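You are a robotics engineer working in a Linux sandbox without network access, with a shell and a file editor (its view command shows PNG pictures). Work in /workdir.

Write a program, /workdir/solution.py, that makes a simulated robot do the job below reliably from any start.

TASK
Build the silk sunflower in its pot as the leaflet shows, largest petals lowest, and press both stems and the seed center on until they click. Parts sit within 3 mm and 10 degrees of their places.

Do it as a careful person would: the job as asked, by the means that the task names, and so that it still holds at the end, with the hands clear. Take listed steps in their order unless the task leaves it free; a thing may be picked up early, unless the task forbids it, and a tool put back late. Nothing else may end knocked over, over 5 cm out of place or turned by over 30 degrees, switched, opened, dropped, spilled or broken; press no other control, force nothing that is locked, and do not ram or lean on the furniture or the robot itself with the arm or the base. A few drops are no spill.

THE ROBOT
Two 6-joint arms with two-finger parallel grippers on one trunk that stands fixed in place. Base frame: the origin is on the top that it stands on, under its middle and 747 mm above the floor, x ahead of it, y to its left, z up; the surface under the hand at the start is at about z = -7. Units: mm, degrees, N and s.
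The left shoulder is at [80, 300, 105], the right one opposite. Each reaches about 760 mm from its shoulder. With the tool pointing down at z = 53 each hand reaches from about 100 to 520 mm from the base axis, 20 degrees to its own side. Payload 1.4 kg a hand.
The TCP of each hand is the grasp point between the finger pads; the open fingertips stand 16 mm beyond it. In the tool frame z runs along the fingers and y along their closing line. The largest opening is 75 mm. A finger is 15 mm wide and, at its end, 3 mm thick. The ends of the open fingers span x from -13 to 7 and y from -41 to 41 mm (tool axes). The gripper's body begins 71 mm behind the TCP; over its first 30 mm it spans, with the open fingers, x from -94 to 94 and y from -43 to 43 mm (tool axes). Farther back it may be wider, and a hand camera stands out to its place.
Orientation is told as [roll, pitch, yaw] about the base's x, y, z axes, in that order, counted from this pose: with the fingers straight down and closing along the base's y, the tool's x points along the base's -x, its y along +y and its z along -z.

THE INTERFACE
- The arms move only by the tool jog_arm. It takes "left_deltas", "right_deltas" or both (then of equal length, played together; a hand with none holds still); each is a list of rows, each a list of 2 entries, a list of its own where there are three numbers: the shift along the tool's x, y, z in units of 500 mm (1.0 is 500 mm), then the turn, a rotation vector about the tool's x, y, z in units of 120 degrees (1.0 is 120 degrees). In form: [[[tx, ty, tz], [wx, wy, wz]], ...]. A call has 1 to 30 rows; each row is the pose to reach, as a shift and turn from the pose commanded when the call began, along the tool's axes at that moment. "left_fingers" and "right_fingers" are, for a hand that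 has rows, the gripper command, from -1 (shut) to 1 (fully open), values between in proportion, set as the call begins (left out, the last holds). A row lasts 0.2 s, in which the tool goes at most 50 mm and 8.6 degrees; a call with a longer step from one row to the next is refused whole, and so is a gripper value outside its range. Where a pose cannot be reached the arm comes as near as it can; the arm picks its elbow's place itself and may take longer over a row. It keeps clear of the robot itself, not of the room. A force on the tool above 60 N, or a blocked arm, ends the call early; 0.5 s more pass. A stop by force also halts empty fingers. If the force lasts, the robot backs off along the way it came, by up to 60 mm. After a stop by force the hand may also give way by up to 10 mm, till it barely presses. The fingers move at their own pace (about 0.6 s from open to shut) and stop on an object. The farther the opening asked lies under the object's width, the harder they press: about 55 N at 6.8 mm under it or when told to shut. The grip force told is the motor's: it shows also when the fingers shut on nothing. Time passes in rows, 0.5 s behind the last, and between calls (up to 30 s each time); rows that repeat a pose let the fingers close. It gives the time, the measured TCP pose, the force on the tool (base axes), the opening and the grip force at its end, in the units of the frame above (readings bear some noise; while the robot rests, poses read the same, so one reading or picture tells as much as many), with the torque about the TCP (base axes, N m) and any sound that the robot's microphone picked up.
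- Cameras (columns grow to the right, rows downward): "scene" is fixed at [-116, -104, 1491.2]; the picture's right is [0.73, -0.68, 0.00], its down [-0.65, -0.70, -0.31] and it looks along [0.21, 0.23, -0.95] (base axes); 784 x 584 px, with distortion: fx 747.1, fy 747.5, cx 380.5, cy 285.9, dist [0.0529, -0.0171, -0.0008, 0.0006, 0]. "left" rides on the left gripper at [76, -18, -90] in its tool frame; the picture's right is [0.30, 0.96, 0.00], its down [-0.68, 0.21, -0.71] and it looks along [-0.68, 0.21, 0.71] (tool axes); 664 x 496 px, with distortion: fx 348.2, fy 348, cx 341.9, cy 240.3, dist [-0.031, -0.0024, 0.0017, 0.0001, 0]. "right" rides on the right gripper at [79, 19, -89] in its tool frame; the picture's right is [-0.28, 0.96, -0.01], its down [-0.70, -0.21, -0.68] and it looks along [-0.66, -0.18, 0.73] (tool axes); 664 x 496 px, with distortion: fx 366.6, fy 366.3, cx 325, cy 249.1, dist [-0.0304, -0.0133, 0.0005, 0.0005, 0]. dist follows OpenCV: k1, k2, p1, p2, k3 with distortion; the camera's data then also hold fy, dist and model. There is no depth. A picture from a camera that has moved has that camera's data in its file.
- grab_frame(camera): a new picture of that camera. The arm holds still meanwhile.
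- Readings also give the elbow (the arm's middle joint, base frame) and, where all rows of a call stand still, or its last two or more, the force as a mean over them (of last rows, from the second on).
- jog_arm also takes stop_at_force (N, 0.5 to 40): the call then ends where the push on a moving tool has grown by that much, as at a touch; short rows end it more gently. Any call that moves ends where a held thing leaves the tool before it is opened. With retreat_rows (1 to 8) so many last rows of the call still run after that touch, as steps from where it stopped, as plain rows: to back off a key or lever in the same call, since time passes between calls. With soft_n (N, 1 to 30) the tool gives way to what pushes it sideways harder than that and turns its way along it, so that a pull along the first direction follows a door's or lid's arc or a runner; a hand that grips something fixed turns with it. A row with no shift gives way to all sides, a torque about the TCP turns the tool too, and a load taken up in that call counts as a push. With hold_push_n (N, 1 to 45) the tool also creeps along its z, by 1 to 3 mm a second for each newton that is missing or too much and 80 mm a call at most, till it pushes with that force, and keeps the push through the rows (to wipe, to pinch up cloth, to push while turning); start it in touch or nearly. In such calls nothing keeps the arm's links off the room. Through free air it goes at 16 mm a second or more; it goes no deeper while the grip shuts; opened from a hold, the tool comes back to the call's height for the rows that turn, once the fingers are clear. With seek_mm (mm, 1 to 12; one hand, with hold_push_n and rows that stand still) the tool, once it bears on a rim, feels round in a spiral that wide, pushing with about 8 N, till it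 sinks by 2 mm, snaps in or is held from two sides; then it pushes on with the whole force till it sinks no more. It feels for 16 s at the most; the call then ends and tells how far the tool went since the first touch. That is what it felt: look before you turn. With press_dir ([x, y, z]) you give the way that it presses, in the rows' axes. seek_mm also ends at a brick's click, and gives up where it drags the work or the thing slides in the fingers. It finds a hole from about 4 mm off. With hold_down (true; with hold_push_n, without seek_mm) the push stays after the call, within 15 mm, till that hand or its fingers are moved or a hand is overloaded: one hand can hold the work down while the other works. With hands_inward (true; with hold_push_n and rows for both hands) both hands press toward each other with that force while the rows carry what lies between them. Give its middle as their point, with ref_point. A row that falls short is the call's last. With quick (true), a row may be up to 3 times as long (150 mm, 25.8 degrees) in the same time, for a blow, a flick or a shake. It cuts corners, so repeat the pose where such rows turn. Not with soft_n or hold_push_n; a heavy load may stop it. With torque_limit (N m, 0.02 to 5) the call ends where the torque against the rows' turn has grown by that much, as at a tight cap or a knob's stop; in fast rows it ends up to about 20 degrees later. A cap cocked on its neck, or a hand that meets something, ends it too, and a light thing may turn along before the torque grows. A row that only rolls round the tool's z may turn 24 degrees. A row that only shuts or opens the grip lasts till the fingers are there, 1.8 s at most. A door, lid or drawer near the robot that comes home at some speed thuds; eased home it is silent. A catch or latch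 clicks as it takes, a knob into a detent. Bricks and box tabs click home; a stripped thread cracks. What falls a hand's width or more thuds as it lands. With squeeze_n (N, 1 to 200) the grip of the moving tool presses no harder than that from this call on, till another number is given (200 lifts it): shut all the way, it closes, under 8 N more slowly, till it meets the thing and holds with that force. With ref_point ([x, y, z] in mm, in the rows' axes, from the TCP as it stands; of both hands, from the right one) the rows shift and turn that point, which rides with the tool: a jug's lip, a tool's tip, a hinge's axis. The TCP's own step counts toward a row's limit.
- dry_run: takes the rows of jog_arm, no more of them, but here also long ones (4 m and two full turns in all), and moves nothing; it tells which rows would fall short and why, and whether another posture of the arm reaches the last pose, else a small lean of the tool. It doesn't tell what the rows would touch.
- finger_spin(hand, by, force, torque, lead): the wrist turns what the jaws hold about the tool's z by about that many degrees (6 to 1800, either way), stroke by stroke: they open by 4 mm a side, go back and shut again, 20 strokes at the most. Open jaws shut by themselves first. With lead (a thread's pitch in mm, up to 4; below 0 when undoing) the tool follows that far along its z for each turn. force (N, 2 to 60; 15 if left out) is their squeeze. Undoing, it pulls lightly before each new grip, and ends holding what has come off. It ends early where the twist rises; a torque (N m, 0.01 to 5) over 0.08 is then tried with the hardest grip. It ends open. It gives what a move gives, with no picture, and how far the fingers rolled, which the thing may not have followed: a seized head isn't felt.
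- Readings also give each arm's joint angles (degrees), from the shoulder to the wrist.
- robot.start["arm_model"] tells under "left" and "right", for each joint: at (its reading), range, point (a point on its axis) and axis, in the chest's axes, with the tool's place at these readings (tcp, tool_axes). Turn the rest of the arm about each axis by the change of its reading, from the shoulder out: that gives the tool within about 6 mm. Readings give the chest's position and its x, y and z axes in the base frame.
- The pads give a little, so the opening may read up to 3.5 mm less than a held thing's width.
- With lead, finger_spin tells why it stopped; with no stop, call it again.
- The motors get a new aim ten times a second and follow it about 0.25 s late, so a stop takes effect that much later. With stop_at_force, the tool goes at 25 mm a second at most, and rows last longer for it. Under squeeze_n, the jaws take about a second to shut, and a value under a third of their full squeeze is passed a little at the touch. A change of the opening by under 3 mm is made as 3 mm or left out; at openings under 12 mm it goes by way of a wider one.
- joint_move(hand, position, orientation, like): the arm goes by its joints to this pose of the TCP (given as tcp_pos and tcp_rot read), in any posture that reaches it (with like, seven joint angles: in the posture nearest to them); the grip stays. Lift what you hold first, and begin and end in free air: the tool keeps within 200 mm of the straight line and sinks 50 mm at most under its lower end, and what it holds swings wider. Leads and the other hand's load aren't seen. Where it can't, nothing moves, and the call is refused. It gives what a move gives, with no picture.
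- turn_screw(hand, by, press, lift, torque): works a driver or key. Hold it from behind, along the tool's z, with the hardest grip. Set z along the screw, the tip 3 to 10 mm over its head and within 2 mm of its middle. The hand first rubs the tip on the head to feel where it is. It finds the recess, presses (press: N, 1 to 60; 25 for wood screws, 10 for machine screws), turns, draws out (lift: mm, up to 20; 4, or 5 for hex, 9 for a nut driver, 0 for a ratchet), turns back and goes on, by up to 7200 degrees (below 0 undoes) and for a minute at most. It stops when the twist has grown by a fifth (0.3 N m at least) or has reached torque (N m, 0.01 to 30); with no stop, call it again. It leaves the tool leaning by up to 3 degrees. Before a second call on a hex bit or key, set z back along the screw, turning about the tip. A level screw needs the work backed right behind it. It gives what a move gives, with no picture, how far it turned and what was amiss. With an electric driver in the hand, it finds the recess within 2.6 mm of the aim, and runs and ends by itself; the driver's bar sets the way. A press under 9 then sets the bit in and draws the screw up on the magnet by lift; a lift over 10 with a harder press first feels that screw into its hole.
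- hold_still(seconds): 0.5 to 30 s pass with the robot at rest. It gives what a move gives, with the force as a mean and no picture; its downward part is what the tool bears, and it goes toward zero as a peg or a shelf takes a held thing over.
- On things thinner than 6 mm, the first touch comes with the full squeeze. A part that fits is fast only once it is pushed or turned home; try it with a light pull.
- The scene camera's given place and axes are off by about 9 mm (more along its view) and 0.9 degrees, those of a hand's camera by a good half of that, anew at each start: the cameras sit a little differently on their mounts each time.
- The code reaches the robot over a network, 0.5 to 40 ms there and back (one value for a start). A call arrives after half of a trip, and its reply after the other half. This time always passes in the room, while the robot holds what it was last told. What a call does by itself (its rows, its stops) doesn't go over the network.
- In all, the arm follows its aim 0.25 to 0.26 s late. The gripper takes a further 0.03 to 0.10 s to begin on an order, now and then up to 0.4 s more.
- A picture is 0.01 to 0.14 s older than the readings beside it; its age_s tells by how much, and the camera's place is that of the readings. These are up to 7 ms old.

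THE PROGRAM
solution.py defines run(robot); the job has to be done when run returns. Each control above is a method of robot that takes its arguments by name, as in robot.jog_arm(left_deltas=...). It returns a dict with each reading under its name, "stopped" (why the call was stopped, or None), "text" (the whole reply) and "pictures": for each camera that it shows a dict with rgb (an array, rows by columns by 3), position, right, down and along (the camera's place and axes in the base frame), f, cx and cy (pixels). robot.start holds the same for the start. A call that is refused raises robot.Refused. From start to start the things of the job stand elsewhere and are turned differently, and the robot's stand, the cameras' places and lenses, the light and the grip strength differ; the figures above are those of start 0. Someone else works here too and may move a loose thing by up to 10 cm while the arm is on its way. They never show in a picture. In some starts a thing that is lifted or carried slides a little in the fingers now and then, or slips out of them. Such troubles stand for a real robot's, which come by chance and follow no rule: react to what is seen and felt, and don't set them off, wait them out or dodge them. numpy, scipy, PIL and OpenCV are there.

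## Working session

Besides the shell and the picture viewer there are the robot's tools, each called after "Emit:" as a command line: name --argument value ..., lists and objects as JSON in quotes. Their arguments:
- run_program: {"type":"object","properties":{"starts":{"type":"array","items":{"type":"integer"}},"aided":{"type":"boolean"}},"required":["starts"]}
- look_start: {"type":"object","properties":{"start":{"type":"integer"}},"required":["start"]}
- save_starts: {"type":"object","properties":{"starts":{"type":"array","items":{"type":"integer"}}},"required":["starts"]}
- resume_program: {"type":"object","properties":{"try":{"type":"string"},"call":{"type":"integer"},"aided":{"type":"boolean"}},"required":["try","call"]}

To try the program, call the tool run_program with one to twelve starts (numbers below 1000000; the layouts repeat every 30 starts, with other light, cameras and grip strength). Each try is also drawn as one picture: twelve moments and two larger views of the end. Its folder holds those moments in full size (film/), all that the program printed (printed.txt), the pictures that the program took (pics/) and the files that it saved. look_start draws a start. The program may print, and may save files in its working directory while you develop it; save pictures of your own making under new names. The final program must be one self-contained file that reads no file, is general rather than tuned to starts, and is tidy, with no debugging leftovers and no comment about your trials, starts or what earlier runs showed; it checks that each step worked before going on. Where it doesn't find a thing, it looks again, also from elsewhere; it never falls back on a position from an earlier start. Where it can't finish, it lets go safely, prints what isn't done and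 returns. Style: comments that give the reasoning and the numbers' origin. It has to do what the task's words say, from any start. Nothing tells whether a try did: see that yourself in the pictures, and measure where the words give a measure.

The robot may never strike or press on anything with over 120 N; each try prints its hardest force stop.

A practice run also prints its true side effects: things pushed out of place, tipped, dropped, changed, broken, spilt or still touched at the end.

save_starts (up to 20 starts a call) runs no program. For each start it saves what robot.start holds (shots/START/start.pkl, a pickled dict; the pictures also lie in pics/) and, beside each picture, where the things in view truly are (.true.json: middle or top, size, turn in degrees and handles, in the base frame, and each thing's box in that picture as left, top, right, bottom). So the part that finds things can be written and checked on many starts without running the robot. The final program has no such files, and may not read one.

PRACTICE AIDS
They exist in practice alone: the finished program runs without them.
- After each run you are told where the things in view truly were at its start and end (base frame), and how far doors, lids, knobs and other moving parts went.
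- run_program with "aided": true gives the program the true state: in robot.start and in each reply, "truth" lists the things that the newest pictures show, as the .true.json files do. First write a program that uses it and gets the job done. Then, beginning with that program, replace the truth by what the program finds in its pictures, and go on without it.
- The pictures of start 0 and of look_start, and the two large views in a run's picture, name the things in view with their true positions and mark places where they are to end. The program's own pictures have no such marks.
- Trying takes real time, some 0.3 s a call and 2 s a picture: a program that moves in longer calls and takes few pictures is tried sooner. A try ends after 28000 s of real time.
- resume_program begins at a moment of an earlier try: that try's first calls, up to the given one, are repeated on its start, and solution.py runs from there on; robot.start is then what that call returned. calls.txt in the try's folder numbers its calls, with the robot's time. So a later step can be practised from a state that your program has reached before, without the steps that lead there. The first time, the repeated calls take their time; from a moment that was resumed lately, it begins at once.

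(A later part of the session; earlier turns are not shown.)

```bash
cd /workdir; cat > dev/tr.py <<'E'
import json,collections
for s in range(40):
    T={}
    for c in('scene','left','right'):
        for t in json.load(open(f'shots/{s}/pics/000_{c}.true.json'))['things']:
            T[(t['name'],tuple(t['centre']))]=t
    print(s,len(T),' | '.join(f"{''.join(w[:2] for w in k[0].split())} {int(t['centre'][0])},{int(t['centre'][1])}"+(f" T{t['tilt']}" if t['tilt'] else '') for k,t in sorted(T.items())))
print()
D=collections.defaultdict(list)
for s in range(40):
    for t in json.load(open(f'shots/{s}/pics/000_scene.true.json'))['things']:
        D[t['name']].append((s,t['size'],t['foot_top_z'],t['yaw']))
for k,v in D.items():
    print(k)
    print('  ',' '.join(f"{s}:{'x'.join(str(int(a)) for a in z)}({int(f[0])},{int(f[1])})" for s,z,f,y in v))
E
python3 dev/tr.py
```

```text
0 13 brsece 385,-263 | grca 607,273 | laperi 272,389 | le 601,-70 | lolost 281,74 | miperi 49,658 | reboco 172,135 | sile 254,-167 | sile 395,7 | smperi 460,552 | stbl 313,81 | thupst 345,87 | wecrpl 311,184
1 13 brsece 392,-302 | grca 466,204 | laperi 261,241 | le 586,-197 | lolost 301,-128 | miperi 508,479 | reboco 328,44 | sile 286,-465 | sile 335,-237 | smperi 279,490 | stbl 333,-142 | thupst 365,-156 | wecrpl 143,-56
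2 13 brsece 98,-55 | grca 600,417 | laperi 354,253 | le 561,-238 | lolost 364,48 | miperi 36,129 | reboco 251,-258 | sile 358,-356 | sile 403,-158 | smperi 263,425 | stbl 396,36 | thupst 428,24 | wecrpl 228,43
3 13 brsece 308,-209 | grca 266,-63 | laperi 288,146 | le 616,-186 | lolost 382,-102 | miperi 473,438 | reboco 415,-194 | sile 171,-494 | sile 401,-2 | smperi 158,452 | stbl 415,-103 | thupst 447,-104 | wecrpl 201,-193
4 13 brsece 471,-322 | grca 571,232 | laperi 249,163 | le 630,-145 | lolost 388,-105 | miperi 452,570 | reboco 306,-353 | sile 154,-192 | sile 426,-231 | smperi 514,353 | stbl 414,-83 | thupst 440,-61 | wecrpl 179,-5
5 13 brsece 320,-62 | grca 188,632 | laperi 331,496 | le 562,110 | lolost 219,153 | miperi 22,511 | reboco 404,-155 | sile 195,-50 | sile 393,82 | smperi 627,597 | stbl 252,161 | thupst 284,169 | wecrpl 288,319
6 13 brsece 234,-295 | grca 460,501 | laperi 200,326 | le 498,-18 | lolost 184,33 | miperi 121,596 | reboco 289,-201 | sile 107,-138 | sile 240,-71 | smperi -29,161 | stbl 218,44 | thupst 251,54 | wecrpl 168,143
7 13 brsece 124,113 | grca 525,299 | laperi 352,378 | le 619,-39 | lolost 290,45 | miperi 98,501 | reboco 311,-42 | sile 206,-142 | sile 387,-287 | smperi 656,259 | stbl 320,59 | thupst 349,72 | wecrpl 295,157
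8 13 brsece 294,-435 | grca 526,-29 | laperi 185,103 | le 545,-329 | lolost 300,-112 | miperi 173,437 | reboco 317,-547 | sile 174,-259 | sile 319,-248 | smperi 197,280 | stbl 332,-99 | thupst 365,-86 | wecrpl 150,-92
9 13 brsece 155,122 | grca 528,368 | laperi 318,416 | le 589,-70 | lolost 350,47 | miperi 134,502 | reboco 395,-63 | sile 125,-22 | sile 308,-298 | smperi 608,485 | stbl 383,44 | thupst 416,41 | wecrpl 299,207
10 13 brsece 232,-349 | grca 208,-63 | laperi 241,285 | le 609,-130 | lolost 325,-20 | miperi 473,305 | reboco 410,-302 | sile 269,-185 | sile 386,-163 | smperi 436,166 | stbl 358,-18 | thupst 390,-15 | wecrpl 316,76
11 13 brsece 379,-475 | grca 535,148 | laperi 334,74 | le 555,-238 | lolost 325,-255 | miperi 373,256 | reboco 231,-526 | sile 156,-105 | sile 220,-367 | smperi 132,92 | stbl 352,-237 | thupst 380,-220 | wecrpl 298,-79
12 13 brsece 283,-340 | grca 463,244 | laperi 309,253 | le 529,-62 | lolost 306,20 | miperi 109,596 | reboco 61,-138 | sile 219,-94 | sile 338,-246 | smperi 621,370 | stbl 336,7 | thupst 367,-7 | wecrpl 175,70
13 13 brsece 311,-315 | grca 488,424 | laperi 213,255 | le 593,-60 | lolost 322,-55 | miperi 287,542 | reboco 366,-152 | sile 108,-102 | sile 204,3 | smperi 440,547 | stbl 355,-57 | thupst 389,-58 | wecrpl 321,51
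14 13 brsece 220,112 | grca 571,564 | laperi 367,440 | le 592,75 | lolost 365,128 | miperi 111,465 | reboco 219,-198 | sile 169,-16 | sile 377,19 | smperi 306,816 | stbl 399,130 | thupst 433,132 | wecrpl 264,260
15 13 brsece 284,-51 | grca 491,322 | laperi 244,302 | le 589,-61 | lolost 369,59 | miperi 124,511 | reboco 301,-315 | sile 94,-103 | sile 320,143 | smperi 385,668 | stbl 404,60 | thupst 438,62 | wecrpl 153,45
16 13 brsece 388,8 | grca 499,571 | laperi 207,296 | le 599,4 | lolost 185,-22 | miperi 115,457 | reboco 359,-265 | sile 163,-207 | sile 361,-109 | smperi 375,688 | stbl 218,-14 | thupst 251,-7 | wecrpl 270,147
17 13 brsece 273,-220 | grca 71,472 | laperi 395,425 | le 562,69 | lolost 311,117 | miperi 356,646 | reboco 359,-162 | sile 180,237 | sile 232,-9 | smperi 530,575 | stbl 343,119 | thupst 376,120 | wecrpl 324,226
18 13 brsece 161,-224 | grca 572,349 | laperi 258,339 | le 595,-31 | lolost 272,49 | miperi 110,626 | reboco 399,-64 | sile 189,55 | sile 276,-198 | smperi 442,508 | stbl 307,48 | thupst 341,47 | wecrpl 274,163
19 13 brsece 372,-420 | grca 628,184 | laperi 325,165 | le 603,-226 | lolost 315,-138 | miperi 547,485 | reboco 187,-362 | sile 326,-8 | sile 333,-278 | smperi 507,183 | stbl 340,-117 | thupst 365,-97 | wecrpl 226,-13
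20 13 brsece 155,66 | grca 649,456 | laperi 222,338 | le 569,-63 | lolost 308,141 | miperi 481,517 | reboco 363,-260 | sile 128,-36 | sile 356,-47 | smperi 445,268 | stbl 336,122 | thupst 363,102 | wecrpl 184,193
21 13 brsece 260,-205 | grca 147,110 | laperi 366,171 | le 609,-245 | lolost 398,-121 | miperi 361,480 | reboco 190,-333 | sile 289,-517 | sile 360,-306 | smperi 542,285 | stbl 428,-107 | thupst 457,-93 | wecrpl 273,26
22 13 brsece 142,-33 | grca 458,331 | laperi 299,302 | le 590,-81 | lolost 322,11 | miperi 169,510 | reboco 376,-322 | sile 253,-202 | sile 375,-141 | smperi 292,699 | stbl 356,19 | thupst 389,27 | wecrpl 319,160
23 13 brsece 403,68 | grca 620,427 | laperi 236,415 | le 590,30 | lolost 185,89 | miperi 27,507 | reboco 392,-179 | sile 263,-53 | sile 284,-156 | smperi 355,691 | stbl 217,96 | thupst 249,103 | wecrpl 302,201
24 12 brsece 366,-658 | grca 492,-87 | laperi 325,8 | lolost 306,-308 | miperi 573,84 | reboco 187,-576 | sile 283,-429 | sile 434,-478 | smperi 64,-132 | stbl 340,-308 | thupst 375,-308 | wecrpl 263,-206
25 13 brsece 405,-149 | grca 534,495 | laperi 272,492 | le 601,104 | lolost 366,164 | miperi 29,588 | reboco 116,-129 | sile 237,52 | sile 286,-67 | smperi 405,796 | stbl 399,163 | thupst 433,162 | wecrpl 322,280
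26 13 brsece 379,-406 | grca 561,19 | laperi 343,156 | le 585,-279 | lolost 236,-144 | miperi 522,333 | reboco 162,-391 | sile 257,-522 | sile 314,-281 | smperi 121,20 | stbl 269,-140 | thupst 302,-136 | wecrpl 118,-110
27 13 brsece 109,-165 | grca 610,110 | laperi 272,172 | le 558,-258 | lolost 251,-155 | miperi 87,516 | reboco 255,-504 | sile 217,-240 | sile 287,43 | smperi 487,226 | stbl 284,-156 | thupst 317,-157 | wecrpl 147,-41
28 13 brsece 260,-149 | grca 491,270 | laperi 332,289 | le 591,-119 | lolost 338,-6 | miperi 632,301 | reboco 393,-160 | sile 137,-53 | sile 361,-349 | smperi 425,612 | stbl 373,-5 | thupst 407,-4 | wecrpl 293,108
29 13 brsece 251,-183 | grca 582,227 | laperi 406,319 | le 576,-134 | lolost 328,-5 | miperi 133,467 | reboco 395,-128 | sile 155,6 | sile 174,-228 | smperi 403,576 | stbl 361,2 | thupst 394,10 | wecrpl 334,105
30 13 brsece 385,-263 | grca 607,273 | laperi 272,389 | le 601,-70 | lolost 281,74 | miperi 49,658 | reboco 172,135 | sile 254,-167 | sile 395,7 | smperi 460,552 | stbl 313,81 | thupst 345,87 | wecrpl 311,184
31 13 brsece 392,-302 | grca 466,204 | laperi 261,241 | le 586,-197 | lolost 301,-128 | miperi 508,479 | reboco 328,44 | sile 286,-465 | sile 335,-237 | smperi 279,490 | stbl 333,-142 | thupst 365,-156 | wecrpl 143,-56
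32 13 brsece 98,-55 | grca 600,417 | laperi 354,253 | le 561,-238 | lolost 364,48 | miperi 36,129 | reboco 251,-258 | sile 358,-356 | sile 403,-158 | smperi 263,425 | stbl 396,36 | thupst 428,24 | wecrpl 228,43
33 13 brsece 308,-209 | grca 266,-63 | laperi 288,146 | le 616,-186 | lolost 382,-102 | miperi 473,438 | reboco 415,-194 | sile 171,-494 | sile 401,-2 | smperi 158,452 | stbl 415,-103 | thupst 447,-104 | wecrpl 201,-193
34 13 brsece 471,-322 | grca 571,232 | laperi 249,163 | le 630,-145 | lolost 388,-105 | miperi 452,570 | reboco 306,-353 | sile 154,-192 | sile 426,-231 | smperi 514,353 | stbl 414,-83 | thupst 440,-61 | wecrpl 179,-5
35 13 brsece 320,-62 | grca 188,632 | laperi 331,496 | le 562,110 | lolost 219,153 | miperi 22,511 | reboco 404,-155 | sile 195,-50 | sile 393,82 | smperi 627,597 | stbl 252,161 | thupst 284,169 | wecrpl 288,319
36 13 brsece 234,-295 | grca 460,501 | laperi 200,326 | le 498,-18 | lolost 184,33 | miperi 121,596 | reboco 289,-201 | sile 107,-138 | sile 240,-71 | smperi -29,161 | stbl 218,44 | thupst 251,54 | wecrpl 168,143
37 13 brsece 124,113 | grca 525,299 | laperi 352,378 | le 619,-39 | lolost 290,45 | miperi 98,501 | reboco 311,-42 | sile 206,-142 | sile 387,-287 | smperi 656,259 | stbl 320,59 | thupst 349,72 | wecrpl 295,157
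38 13 brsece 294,-435 | grca 526,-29 | laperi 185,103 | le 545,-329 | lolost 300,-112 | miperi 173,437 | reboco 317,-547 | sile 174,-259 | sile 319,-248 | smperi 197,280 | stbl 332,-99 | thupst 365,-86 | wecrpl 150,-92
39 13 brsece 155,122 | grca 528,368 | laperi 318,416 | le 589,-70 | lolost 350,47 | miperi 134,502 | reboco 395,-63 | sile 125,-22 | sile 308,-298 | smperi 608,485 | stbl 383,44 | thupst 416,41 | wecrpl 299,207

weighted cream planter
   0:97x97x65(-7,58) 1:105x105x70(-9,60) 2:103x103x69(-10,59) 3:98x98x66(-7,59) 4:103x103x69(-1,68) 5:99x99x66(0,66) 6:105x105x70(-8,61) 7:97x97x65(-7,58) 8:105x105x70(-2,67) 9:100x100x66(-2,65) 10:97x97x65(-6,59) 11:97x97x65(-8,56) 12:101x101x67(-6,61) 13:99x99x66(-2,65) 14:102x102x68(-5,63) 15:102x102x68(0,68) 16:100x100x67(-4,63) 17:98x98x65(-7,58) 18:102x102x68(-4,64) 19:98x98x65(-9,57) 20:102x102x68(-7,61) 21:98x98x65(-7,58) 22:104x104x69(-3,66) 23:99x99x66(-5,61) 24:104x104x69(-8,61) 25:100x100x67(-6,61) 26:100x100x67(-4,62) 27:98x98x65(-1,64) 28:104x104x69(-2,67) 29:102x102x68(-8,61) 30:97x97x65(-7,58) 31:105x105x70(-9,60) 32:103x103x69(-10,59) 33:98x98x66(-7,59) 34:103x103x69(-1,68) 35:99x99x66(0,66) 36:105x105x70(-8,61) 37:97x97x65(-7,58) 38:105x105x70(-2,67) 39:100x100x66(-2,65)
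red bow collar
   0:84x52x15(-7,7) 1:91x56x16(-9,7) 2:90x55x16(-10,6) 3:85x53x15(-7,8) 4:89x55x16(-1,15) 5:86x53x15(0,15) 6:91x56x16(-8,8) 7:84x52x15(-7,8) 8:91x56x16(-2,14) 9:86x54x15(-2,14) 10:84x52x15(-6,9) 11:84x52x15(-8,6) 12:87x54x15(-6,9) 13:86x53x15(-2,13) 14:88x55x16(-5,10) 15:89x55x16(0,15) 16:87x54x15(-4,11) 17:85x52x15(-7,8) 18:89x55x16(-4,11) 19:85x53x15(-9,6) 20:88x55x15(-7,8) 21:85x53x15(-7,8) 22:90x56x16(-3,13) 23:86x53x15(-5,10) 24:90x56x16(-8,8) 25:87x54x15(-6,9) 26:86x54x15(-4,11) 27:85x53x15(-1,14) 28:90x56x16(-2,14) 29:89x55x16(-8,8) 30:84x52x15(-7,7) 31:91x56x16(-9,7) 32:90x55x16(-10,6) 33:85x53x15(-7,8) 34:89x55x16(-1,15) 35:86x53x15(0,15) 36:91x56x16(-8,8) 37:84x52x15(-7,8) 38:91x56x16(-2,14) 39:86x54x15(-2,14)
silk leaf
   0:100x53x15(-7,7) 0:100x53x15(-7,7) 1:108x57x16(-9,7) 1:108x57x16(-9,7) 2:106x56x16(-10,6) 2:106x56x16(-10,6) 3:101x54x15(-7,8) 3:101x54x15(-7,8) 4:106x56x16(-1,15) 4:106x56x16(-1,15) 5:102x54x15(0,15) 5:102x54x15(0,15) 6:108x57x16(-8,8) 6:108x57x16(-8,8) 7:100x53x15(-7,8) 7:100x53x15(-7,8) 8:108x57x16(-2,14) 8:108x57x16(-2,14) 9:102x54x15(-2,14) 9:102x54x15(-2,14) 10:100x53x15(-6,9) 10:100x53x15(-6,9) 11:100x53x15(-8,6) 11:100x53x15(-8,6) 12:103x55x15(-6,9) 12:103x55x15(-6,9) 13:102x54x15(-2,13) 13:102x54x15(-2,13) 14:105x56x16(-5,10) 14:105x56x16(-5,10) 15:105x56x16(0,15) 15:105x56x16(0,15) 16:103x55x15(-4,11) 16:103x55x15(-4,11) 17:100x53x15(-7,8) 17:100x53x15(-7,8) 18:105x56x16(-4,11) 18:105x56x16(-4,11) 19:101x53x15(-9,6) 19:101x53x15(-9,6) 20:104x55x15(-7,8) 20:104x55x15(-7,8) 21:101x53x15(-7,8) 21:101x53x15(-7,8) 22:107x56x16(-3,13) 22:107x56x16(-3,13) 23:102x54x15(-5,10) 23:102x54x15(-5,10) 24:107x57x16(-8,8) 24:107x57x16(-8,8) 25:103x55x15(-6,9) 25:103x55x15(-6,9) 26:103x54x15(-4,11) 26:103x54x15(-4,11) 27:101x53x15(-1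,14) 27:101x53x15(-1,14) 28:107x56x16(-2,14) 28:107x56x16(-2,14) 29:105x56x16(-8,8) 29:105x56x16(-8,8) 30:100x53x15(-7,7) 30:100x53x15(-7,7) 31:108x57x16(-9,7) 31:108x57x16(-9,7) 32:106x56x16(-10,6) 32:106x56x16(-10,6) 33:101x54x15(-7,8) 33:101x54x15(-7,8) 34:106x56x16(-1,15) 34:106x56x16(-1,15) 35:102x54x15(0,15) 35:102x54x15(0,15) 36:108x57x16(-8,8) 36:108x57x16(-8,8) 37:100x53x15(-7,8) 37:100x53x15(-7,8) 38:108x57x16(-2,14) 38:108x57x16(-2,14) 39:102x54x15(-2,14) 39:102x54x15(-2,14)
green calyx
   0:82x78x9(-9,2) 1:88x84x10(-11,1) 2:87x83x10(-11,0) 3:83x79x9(-9,3) 4:87x83x10(-3,9) 5:83x79x9(-2,10) 6:88x84x10(-10,2) 7:82x78x9(-9,2) 8:88x84x10(-4,8) 9:84x80x9(-3,8) 10:82x78x9(-7,4) 11:82x78x9(-10,1) 12:85x80x10(-8,4) 13:84x80x9(-3,8) 14:86x82x10(-7,5) 15:86x82x10(-2,10) 16:85x80x10(-6,6) 17:82x78x9(-9,2) 18:86x82x10(-6,6) 19:82x78x9(-10,1) 20:85x81x10(-9,3) 21:82x78x9(-9,3) 22:87x83x10(-5,7) 23:83x79x9(-7,4) 24:88x83x10(-10,2) 25:84x80x10(-8,4) 26:84x80x10(-6,6) 27:83x78x9(-3,8) 28:87x83x10(-4,8) 29:86x82x10(-9,2) 30:82x78x9(-9,2) 31:88x84x10(-11,1) 32:87x83x10(-11,0) 33:83x79x9(-9,3) 34:87x83x10(-3,9) 35:83x79x9(-2,10) 36:88x84x10(-10,2) 37:82x78x9(-9,2) 38:88x84x10(-4,8) 39:84x80x9(-3,8)
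large petal ring
   0:142x136x18(-9,5) 1:153x146x19(-12,4) 2:151x144x19(-12,3) 3:144x137x18(-9,6) 4:151x144x19(-3,12) 5:145x138x18(-2,12) 6:153x146x19(-11,5) 7:142x135x18(-9,5) 8:153x146x19(-4,11) 9:146x139x18(-3,12) 10:142x135x18(-8,7) 11:142x135x18(-10,4) 12:147x140x18(-8,7) 13:145x138x18(-4,11) 14:149x142x19(-7,8) 15:150x142x19(-2,13) 16:147x140x18(-6,9) 17:143x136x18(-9,5) 18:150x142x19(-6,9) 19:143x136x18(-11,4) 20:148x141x18(-9,6) 21:143x136x18(-9,5) 22:152x144x19(-5,10) 23:145x138x18(-7,7) 24:152x145x19(-10,5) 25:147x139x18(-8,6) 26:146x139x18(-6,8) 27:144x136x18(-3,11) 28:152x144x19(-4,11) 29:150x143x19(-10,5) 30:142x136x18(-9,5) 31:153x146x19(-12,4) 32:151x144x19(-12,3) 33:144x137x18(-9,6) 34:151x144x19(-3,12) 35:145x138x18(-2,12) 36:153x146x19(-11,5) 37:142x135x18(-9,5) 38:153x146x19(-4,11) 39:146x139x18(-4,11)
middle petal ring
   0:121x115x13(-8,6) 1:130x124x14(-10,4) 2:128x122x13(-11,4) 3:122x116x13(-8,6) 4:128x122x13(-2,13) 5:123x117x13(-1,13) 6:130x124x14(-9,5) 7:121x115x13(-8,6) 8:130x124x14(-3,11) 9:124x118x13(-2,12) 10:121x115x13(-6,7) 11:121x115x13(-9,4) 12:125x119x13(-7,7) 13:124x118x13(-2,12) 14:127x121x13(-6,8) 15:127x121x13(-1,13) 16:125x119x13(-5,9) 17:121x115x13(-8,6) 18:127x121x13(-5,9) 19:122x116x13(-9,4) 20:126x120x13(-8,6) 21:122x116x13(-8,6) 22:129x123x14(-4,11) 23:123x117x13(-6,8) 24:130x123x14(-9,6) 25:125x119x13(-7,7) 26:124x118x13(-5,9) 27:122x116x13(-2,12) 28:129x123x14(-3,11) 29:127x121x13(-8,6) 30:121x115x13(-8,5) 31:130x124x14(-10,4) 32:128x122x13(-11,4) 33:122x116x13(-8,6) 34:128x122x13(-2,13) 35:123x117x13(-1,13) 36:130x124x14(-9,6) 37:121x115x13(-8,6) 38:130x124x14(-3,12) 39:124x118x13(-2,12)
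small petal ring
   0:96x91x11(-9,4) 1:104x99x12(-12,3) 2:102x97x12(-12,3) 3:97x92x11(-9,5) 4:102x97x12(-3,11) 5:98x93x11(-2,12) 6:104x99x12(-11,4) 7:96x91x11(-9,4) 8:103x98x12(-5,10) 9:98x94x11(-4,10) 10:96x91x11(-8,6) 11:96x91x11(-11,3) 12:99x94x12(-8,6) 13:98x93x11(-4,10) 14:101x96x12(-7,7) 15:101x96x12(-2,12) 16:99x94x11(-6,8) 17:96x92x11(-9,4) 18:101x96x12(-6,8) 19:97x92x11(-11,3) 20:100x95x12(-9,5) 21:97x92x11(-9,4) 22:102x97x12(-5,9) 23:98x93x11(-7,6) 24:103x98x12(-10,4) 25:99x94x11(-8,6) 26:99x94x11(-6,8) 27:97x92x11(-3,10) 28:102x97x12(-4,10) 29:101x96x12(-10,5) 30:96x91x11(-9,4) 31:104x99x12(-12,3) 32:102x97x12(-12,2) 33:97x92x11(-9,5) 34:102x97x12(-3,11) 35:98x93x11(-2,12) 36:104x99x12(-10,4) 37:96x91x11(-9,4) 38:103x98x12(-4,10) 39:98x94x11(-4,10)
long lower stem
   0:17x17x93(-2,91) 1:18x18x100(-3,96) 2:18x18x98(-4,95) 3:17x17x94(-1,93) 4:18x18x98(5,103) 5:17x17x94(6,100) 6:18x18x100(-2,97) 7:17x17x93(-2,91) 8:18x18x100(4,103) 9:17x17x95(4,99) 10:17x17x93(0,92) 11:17x17x93(-3,90) 12:17x17x96(0,96) 13:17x17x95(4,99) 14:17x17x97(0,98) 15:18x18x98(6,103) 16:17x17x96(2,98) 17:17x17x93(-2,91) 18:18x18x97(2,99) 19:17x17x93(-3,90) 20:17x17x97(-1,95) 21:17x17x93(-1,92) 22:18x18x99(3,101) 23:17x17x94(0,95) 24:18x18x99(-2,97) 25:17x17x95(-1,95) 26:17x17x95(2,97) 27:17x17x93(4,98) 28:18x18x99(4,102) 29:18x18x98(-2,96) 30:17x17x93(-2,91) 31:18x18x100(-3,96) 32:18x18x98(-4,95) 33:17x17x94(-1,93) 34:18x18x98(5,103) 35:17x17x94(6,100) 36:18x18x100(-2,97) 37:17x17x93(-2,91) 38:18x18x100(4,103) 39:17x17x95(4,99)
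thick upper stem
   0:15x15x88(-2,86) 1:16x16x94(-3,91) 2:16x16x93(-4,89) 3:15x15x89(-1,87) 4:16x16x93(5,98) 5:15x15x89(6,95) 6:16x16x94(-2,92) 7:15x15x88(-2,86) 8:16x16x94(4,98) 9:15x15x90(4,94) 10:15x15x87(0,87) 11:15x15x88(-3,85) 12:15x15x91(0,90) 13:15x15x90(4,94) 14:16x16x92(0,92) 15:16x16x92(6,98) 16:15x15x90(2,92) 17:15x15x88(-2,86) 18:16x16x92(2,94) 19:15x15x88(-3,85) 20:15x15x91(-1,90) 21:15x15x88(-1,87) 22:16x16x93(3,96) 23:15x15x89(0,89) 24:16x16x94(-2,91) 25:15x15x90(-1,90) 26:15x15x90(2,91) 27:15x15x88(4,93) 28:16x16x93(4,97) 29:16x16x92(-2,90) 30:15x15x88(-2,86) 31:16x16x94(-3,91) 32:16x16x93(-4,89) 33:15x15x89(-1,87) 34:16x16x93(5,98) 35:15x15x89(6,95) 36:16x16x94(-2,92) 37:15x15x88(-2,86) 38:16x16x94(4,98) 39:15x15x90(4,94)
brown seed center
   0:48x48x19(-7,12) 1:52x52x21(-9,12) 2:51x51x21(-10,11) 3:49x49x20(-7,13) 4:51x51x21(-1,20) 5:49x49x20(0,20) 6:52x52x21(-8,13) 7:48x48x19(-7,12) 8:52x52x21(-2,19) 9:49x49x20(-2,18) 10:48x48x19(-6,14) 11:48x48x19(-8,11) 12:50x50x20(-6,14) 13:49x49x20(-2,18) 14:51x51x20(-5,15) 15:51x51x20(0,20) 16:50x50x20(-4,16) 17:48x48x20(-7,12) 18:51x51x20(-4,16) 19:48x48x20(-9,11) 20:50x50x20(-7,13) 21:48x48x20(-7,12) 22:51x51x21(-3,17) 23:49x49x20(-5,15) 24:52x52x21(-8,13) 25:50x50x20(-6,14) 26:49x49x20(-4,16) 27:49x49x20(-1,18) 28:51x51x21(-2,18) 29:51x51x20(-8,13) 30:48x48x19(-7,12) 31:52x52x21(-9,12) 32:51x51x21(-10,11) 33:49x49x20(-7,13) 34:51x51x21(-1,20) 35:49x49x20(0,20) 36:52x52x21(-8,13) 37:48x48x19(-7,12) 38:52x52x21(-2,19) 39:49x49x20(-2,18)
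stem block
   0:56x121x33(-7,26) 1:60x130x36(-9,27) 2:59x128x35(-10,26) 3:56x122x34(-7,27) 4:59x128x35(-1,34) 5:57x123x34(0,34) 6:60x130x36(-8,28) 7:56x120x33(-7,26) 8:60x130x36(-2,34) 9:57x123x34(-2,32) 10:56x120x33(-6,28) 11:56x120x33(-8,25) 12:57x125x34(-6,29) 13:57x123x34(-2,32) 14:58x126x35(-5,30) 15:59x127x35(0,35) 16:57x124x34(-4,31) 17:56x121x33(-7,26) 18:58x127x35(-4,31) 19:56x121x34(-9,25) 20:58x126x35(-7,28) 21:56x121x34(-7,26) 22:59x128x36(-3,32) 23:57x122x34(-5,29) 24:60x129x36(-8,27) 25:57x124x34(-6,28) 26:57x124x34(-4,30) 27:56x121x34(-1,32) 28:59x128x36(-2,33) 29:59x127x35(-8,27) 30:56x121x33(-7,26) 31:60x130x36(-9,27) 32:59x128x35(-10,26) 33:56x122x34(-7,27) 34:59x128x35(-1,34) 35:57x123x34(0,34) 36:60x130x36(-8,28) 37:56x120x33(-7,26) 38:60x130x36(-2,34) 39:57x123x34(-2,32)
leaflet
   0:401x184x253(-7,246) 1:413x189x261(-9,251) 2:389x178x246(-10,236) 3:429x197x271(-7,264) 4:423x194x267(-1,266) 5:400x183x253(0,253) 6:400x183x252(-8,244) 7:399x183x252(-7,245) 8:447x205x282(-2,280) 9:401x184x253(-2,252) 10:449x206x284(-6,278) 11:406x186x256(-8,248) 12:429x197x271(-6,265) 13:436x200x275(-2,274) 14:416x191x263(-5,258) 15:398x183x251(0,251) 16:438x201x277(-4,273) 17:401x184x253(-7,246) 18:389x178x245(-4,241) 19:422x193x266(-9,258) 20:435x200x275(-7,268) 21:419x192x265(-7,258) 22:392x180x247(-3,244) 23:446x204x282(-5,276) 25:453x208x286(-6,280) 26:409x187x258(-4,254) 27:394x181x249(-1,248) 28:424x194x268(-2,266) 29:408x187x258(-8,250) 30:401x184x253(-7,246) 31:413x189x261(-9,251) 32:389x178x246(-10,236) 33:429x197x271(-7,264) 34:423x194x267(-1,266) 35:400x183x253(0,253) 36:400x183x252(-8,244) 37:399x183x252(-7,245) 38:447x205x282(-2,280) 39:401x184x253(-2,252)
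```

View /workdir/viz/m0.png

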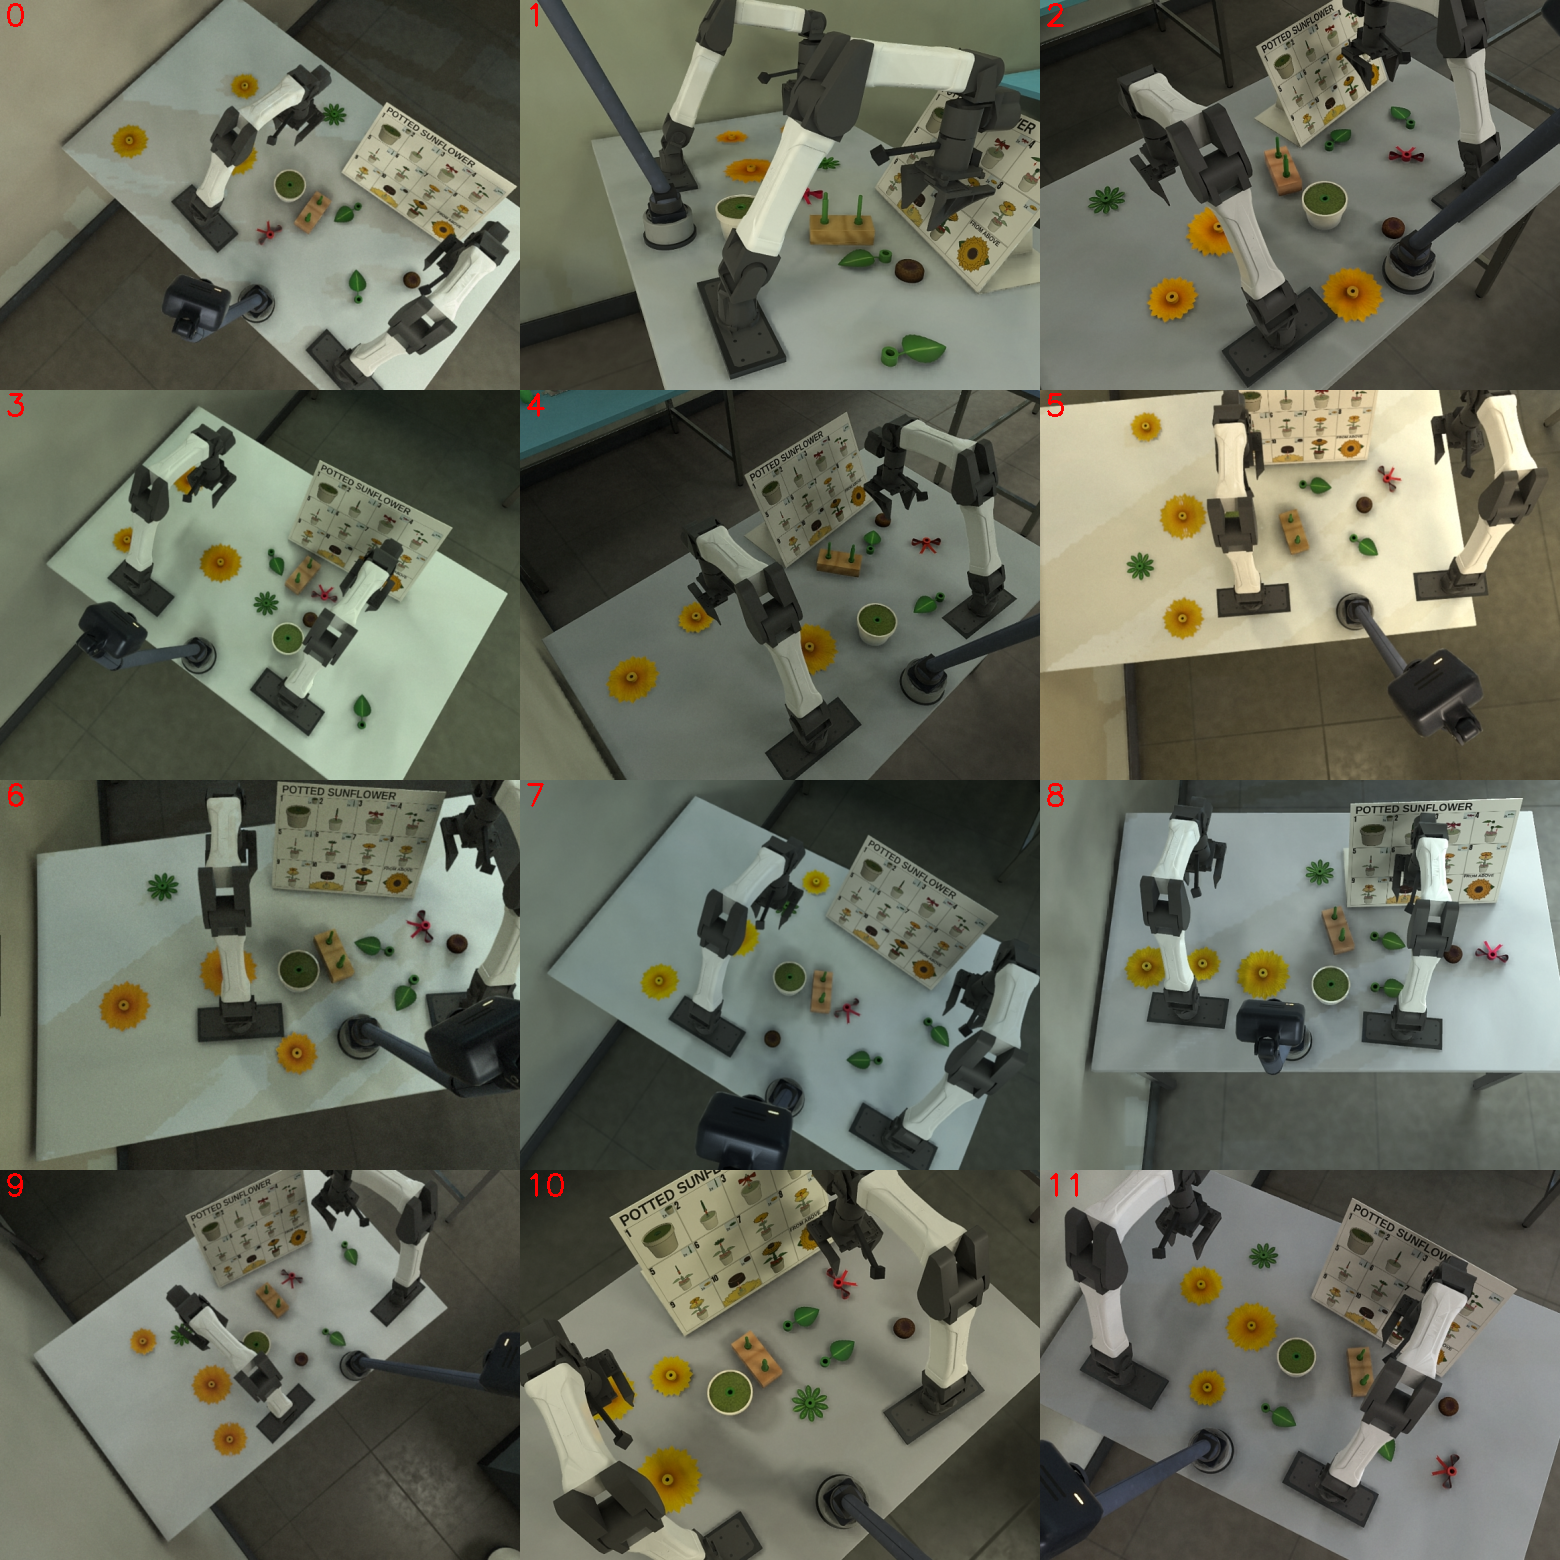

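View /workdir/viz/m12.png

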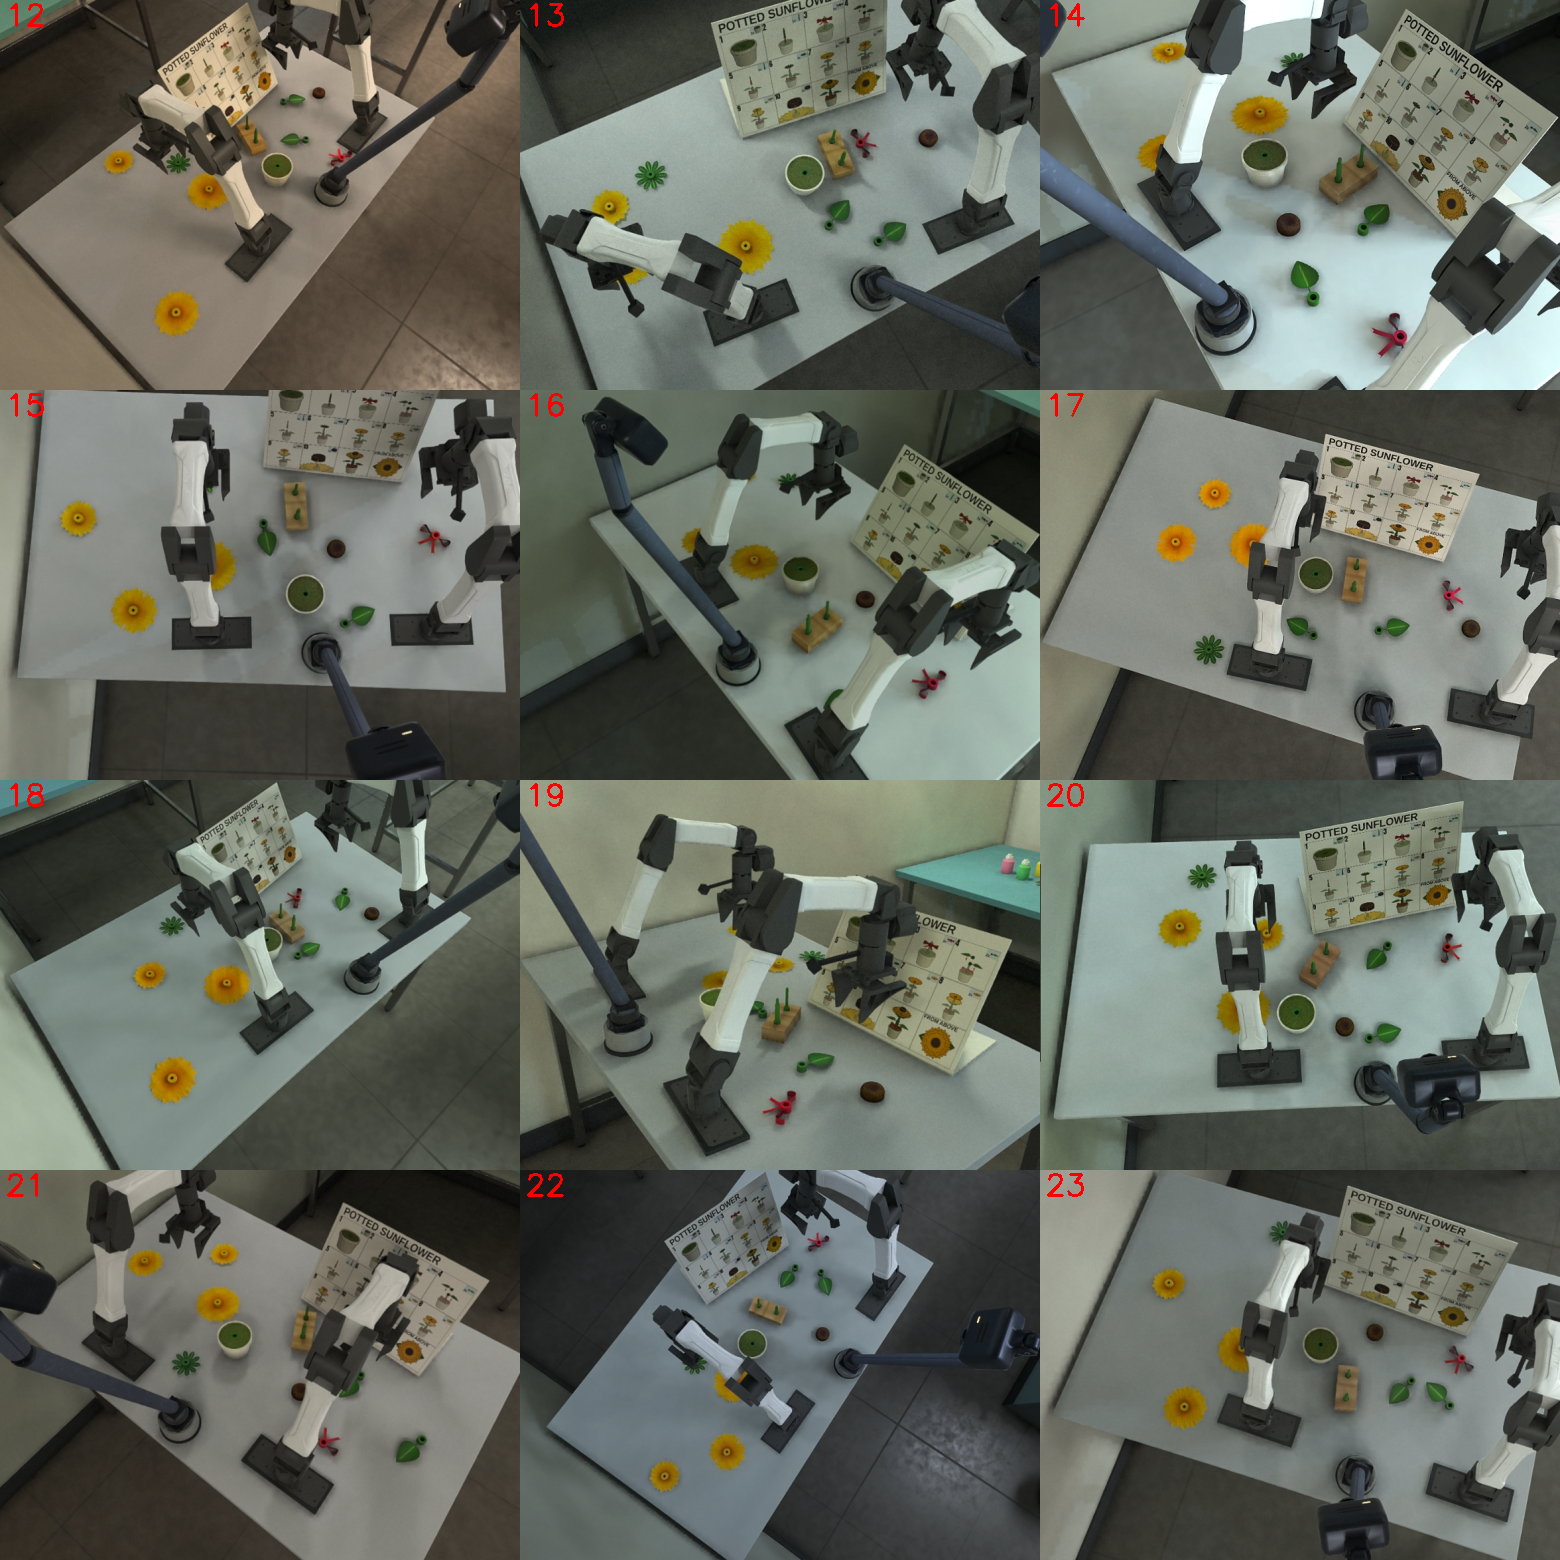

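View /workdir/viz/m24.png

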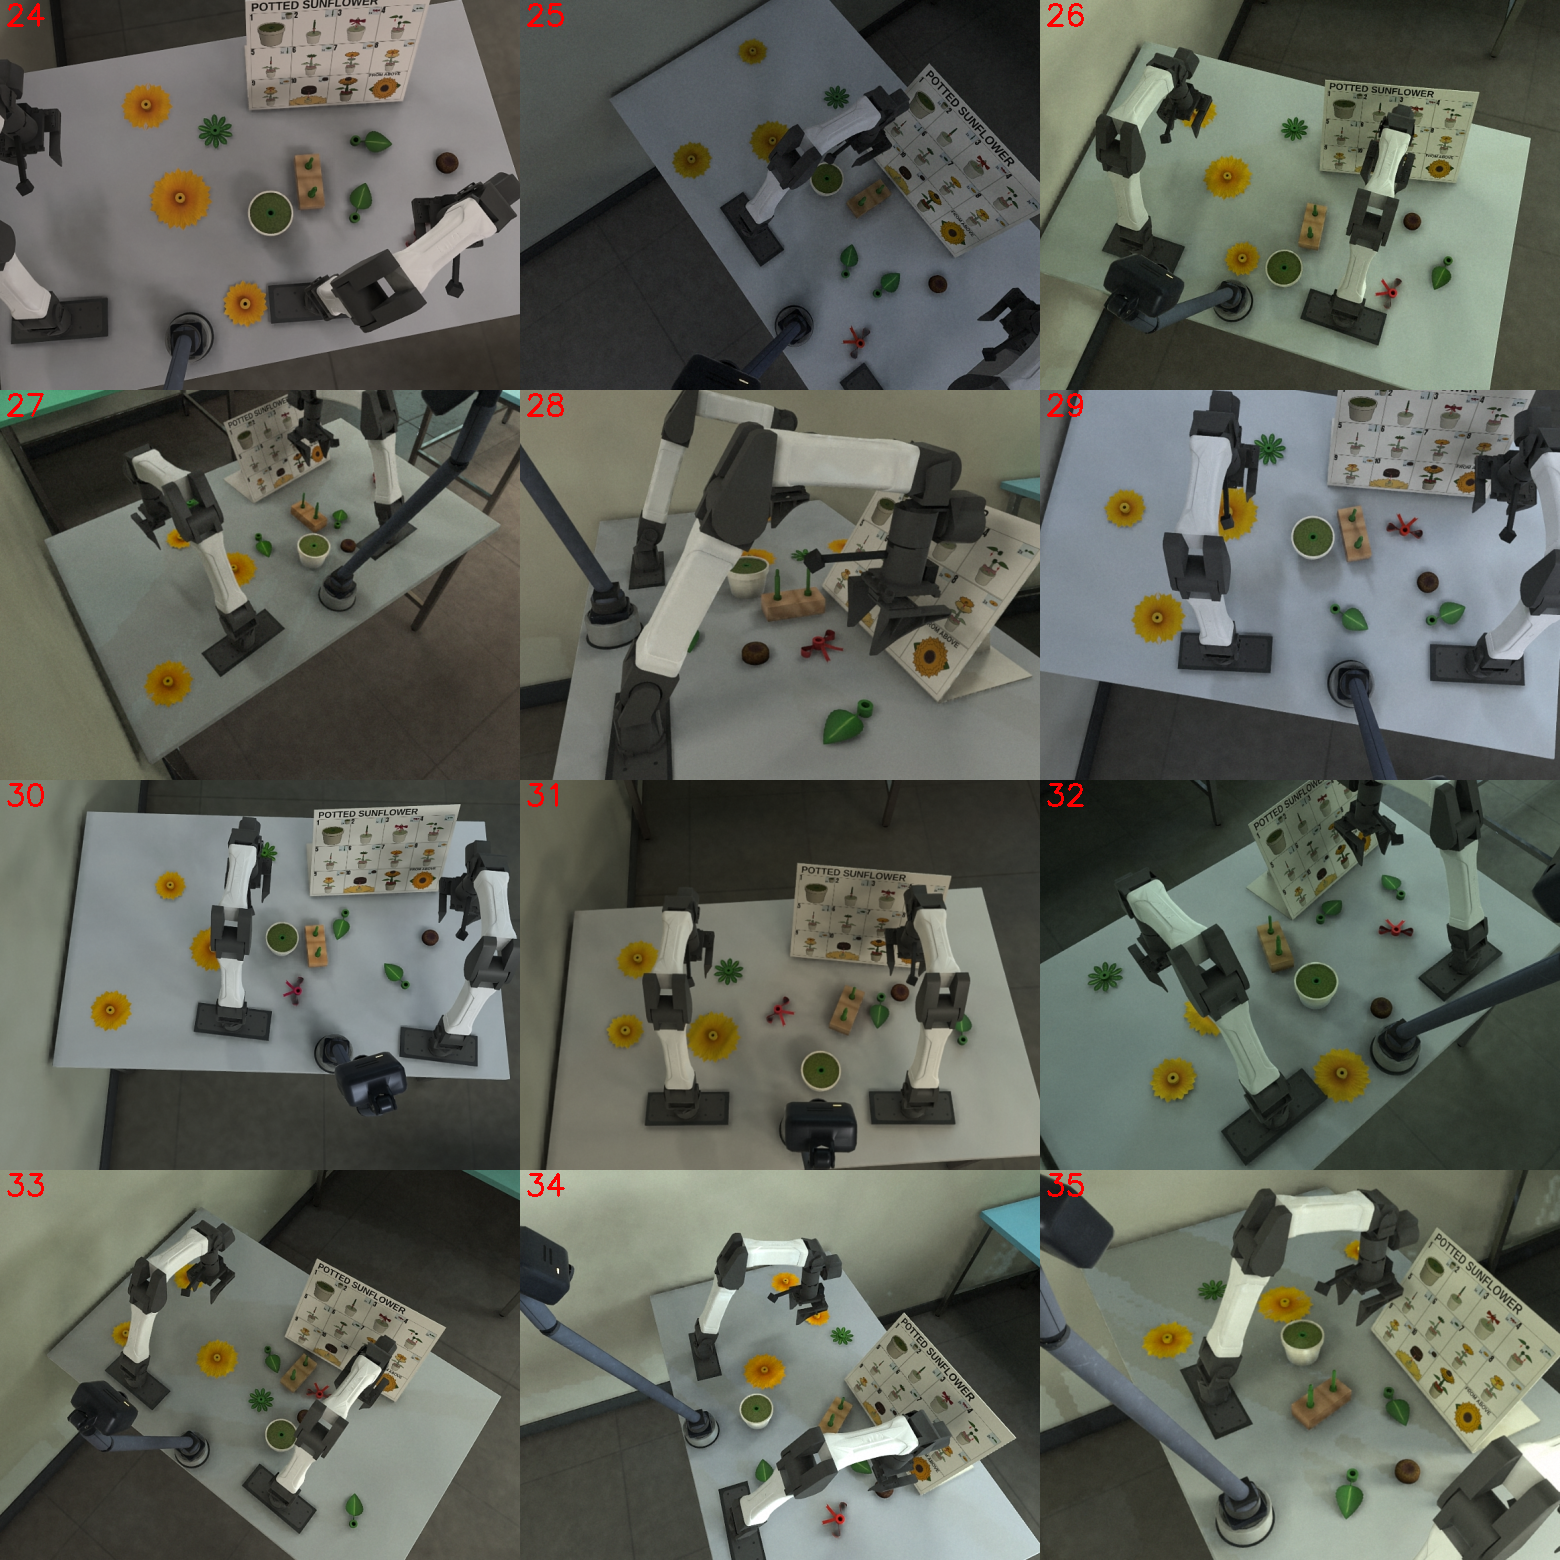

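```bash
cd /workdir; cat > dev/lib0.py <<'E'
import numpy as np, cv2, pickle, json
from scipy.spatial.transform import Rotation as Rot
R0=np.diag([-1.,1,-1])
def rpy2R(rpy): return Rot.from_euler('xyz',rpy,degrees=True).as_matrix()@R0
def R2rpy(R): return Rot.from_matrix(R@R0.T).as_euler('xyz',degrees=True)
def rv(v): return Rot.from_rotvec(np.radians(np.asarray(v,float))).as_matrix()
def torv(R): return np.degrees(Rot.from_matrix(R).as_rotvec())
def toolR(yaw,lean=0,roll=0):
    # yaw: heading; lean: fingers swung forward from straight down
    return rv([0,0,yaw])@rv([0,-lean,0])@R0@rv([0,0,roll])
class Bot:
    def __init__(s,robot):
        s.r=robot; s.last=robot.start; s.cmd={}
        for h in('left','right'): s.cmd[h]=s.pose(h)
        s.log=[]
    def pose(s,h): return np.array(s.last[h+'_tcp_pos'],float),rpy2R(s.last[h+'_tcp_rot'])
    def rec(s,tag,rep):
        s.last=rep
        d={k:v for k,v in rep.items() if k!='pictures'}
        d['pictures']={c:dict(p) for c,p in rep.get('pictures',{}).items()}
        d['tag']=tag; d['cmd']={h:(c[0].copy(),c[1].copy()) for h,c in s.cmd.items()}
        s.log.append(d); return rep
    def go(s,h,p,R,step=30,astep=7,hold=1,**kw):
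        p=np.array(p,float)
        while True:
            p0,Rc=s.cmd[h]
            d=Rc.T@(p-p0); w=torv(Rc.T@R)
            n=max(1,int(np.ceil(max(np.linalg.norm(d)/step,np.linalg.norm(w)/astep))))
            m=min(n,30-hold)
            rows=[[list(d*k/n/500),list(w*k/n/120)] for k in range(1,m+1)]
            rows+=[rows[-1]]*hold
            rep=s.r.jog_arm(**{h+'_deltas':rows},**kw)
            s.cmd[h]=(p0+Rc@d*m/n,Rc@rv(w*m/n))
            s.rec('go',rep)
            if m==n or rep['stopped']: break
        a,b=s.pose(h)
        print('go',h,p.round(1),'err',(a-p).round(1),torv(b@R.T).round(1),rep['stopped'],rep[h+'_joint angles'],rep[h+'_force'],rep[h+'_gripper_width'],rep['t'],list(rep.get('pictures',{})))
        return rep
    def pic(s,c,tag=''):
        return s.rec('pic '+tag,s.r.grab_frame(camera=c))['pictures'][c]
    def save(s): pickle.dump(s.log,open('log.pkl','wb'))
E
cat > dev/e1.py <<'E'
def run(robot):
    b=Bot(robot)
    r=b.go('right',[300,-250,200],toolR(10,30)); print(r['text'])
    r=b.go('right',[330,-90,260],toolR(10,20)); 
    b.pic('right'); print(b.last['text'])
    b.go('right',[400,-0,260],toolR(10,20)); b.pic('right')
    b.go('right',[400,-170,260],toolR(10,20)); b.pic('right')
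    b.go('right',[400,-170,150],toolR(10,0)); b.pic('right')
    b.go('right',[400,-50,150],toolR(10,0)); b.pic('right')
    b.go('right',[400,20,150],toolR(10,0)); b.pic('right')
    b.go('right',[300,-250,200],toolR(10,30))
    print(robot.dry_run(right_deltas=[[[0,0,-0.5],[0,0,0]]])['text'])
    b.save()
E
cat dev/lib0.py dev/e1.py > solution.py
```

```text
(no output)
```

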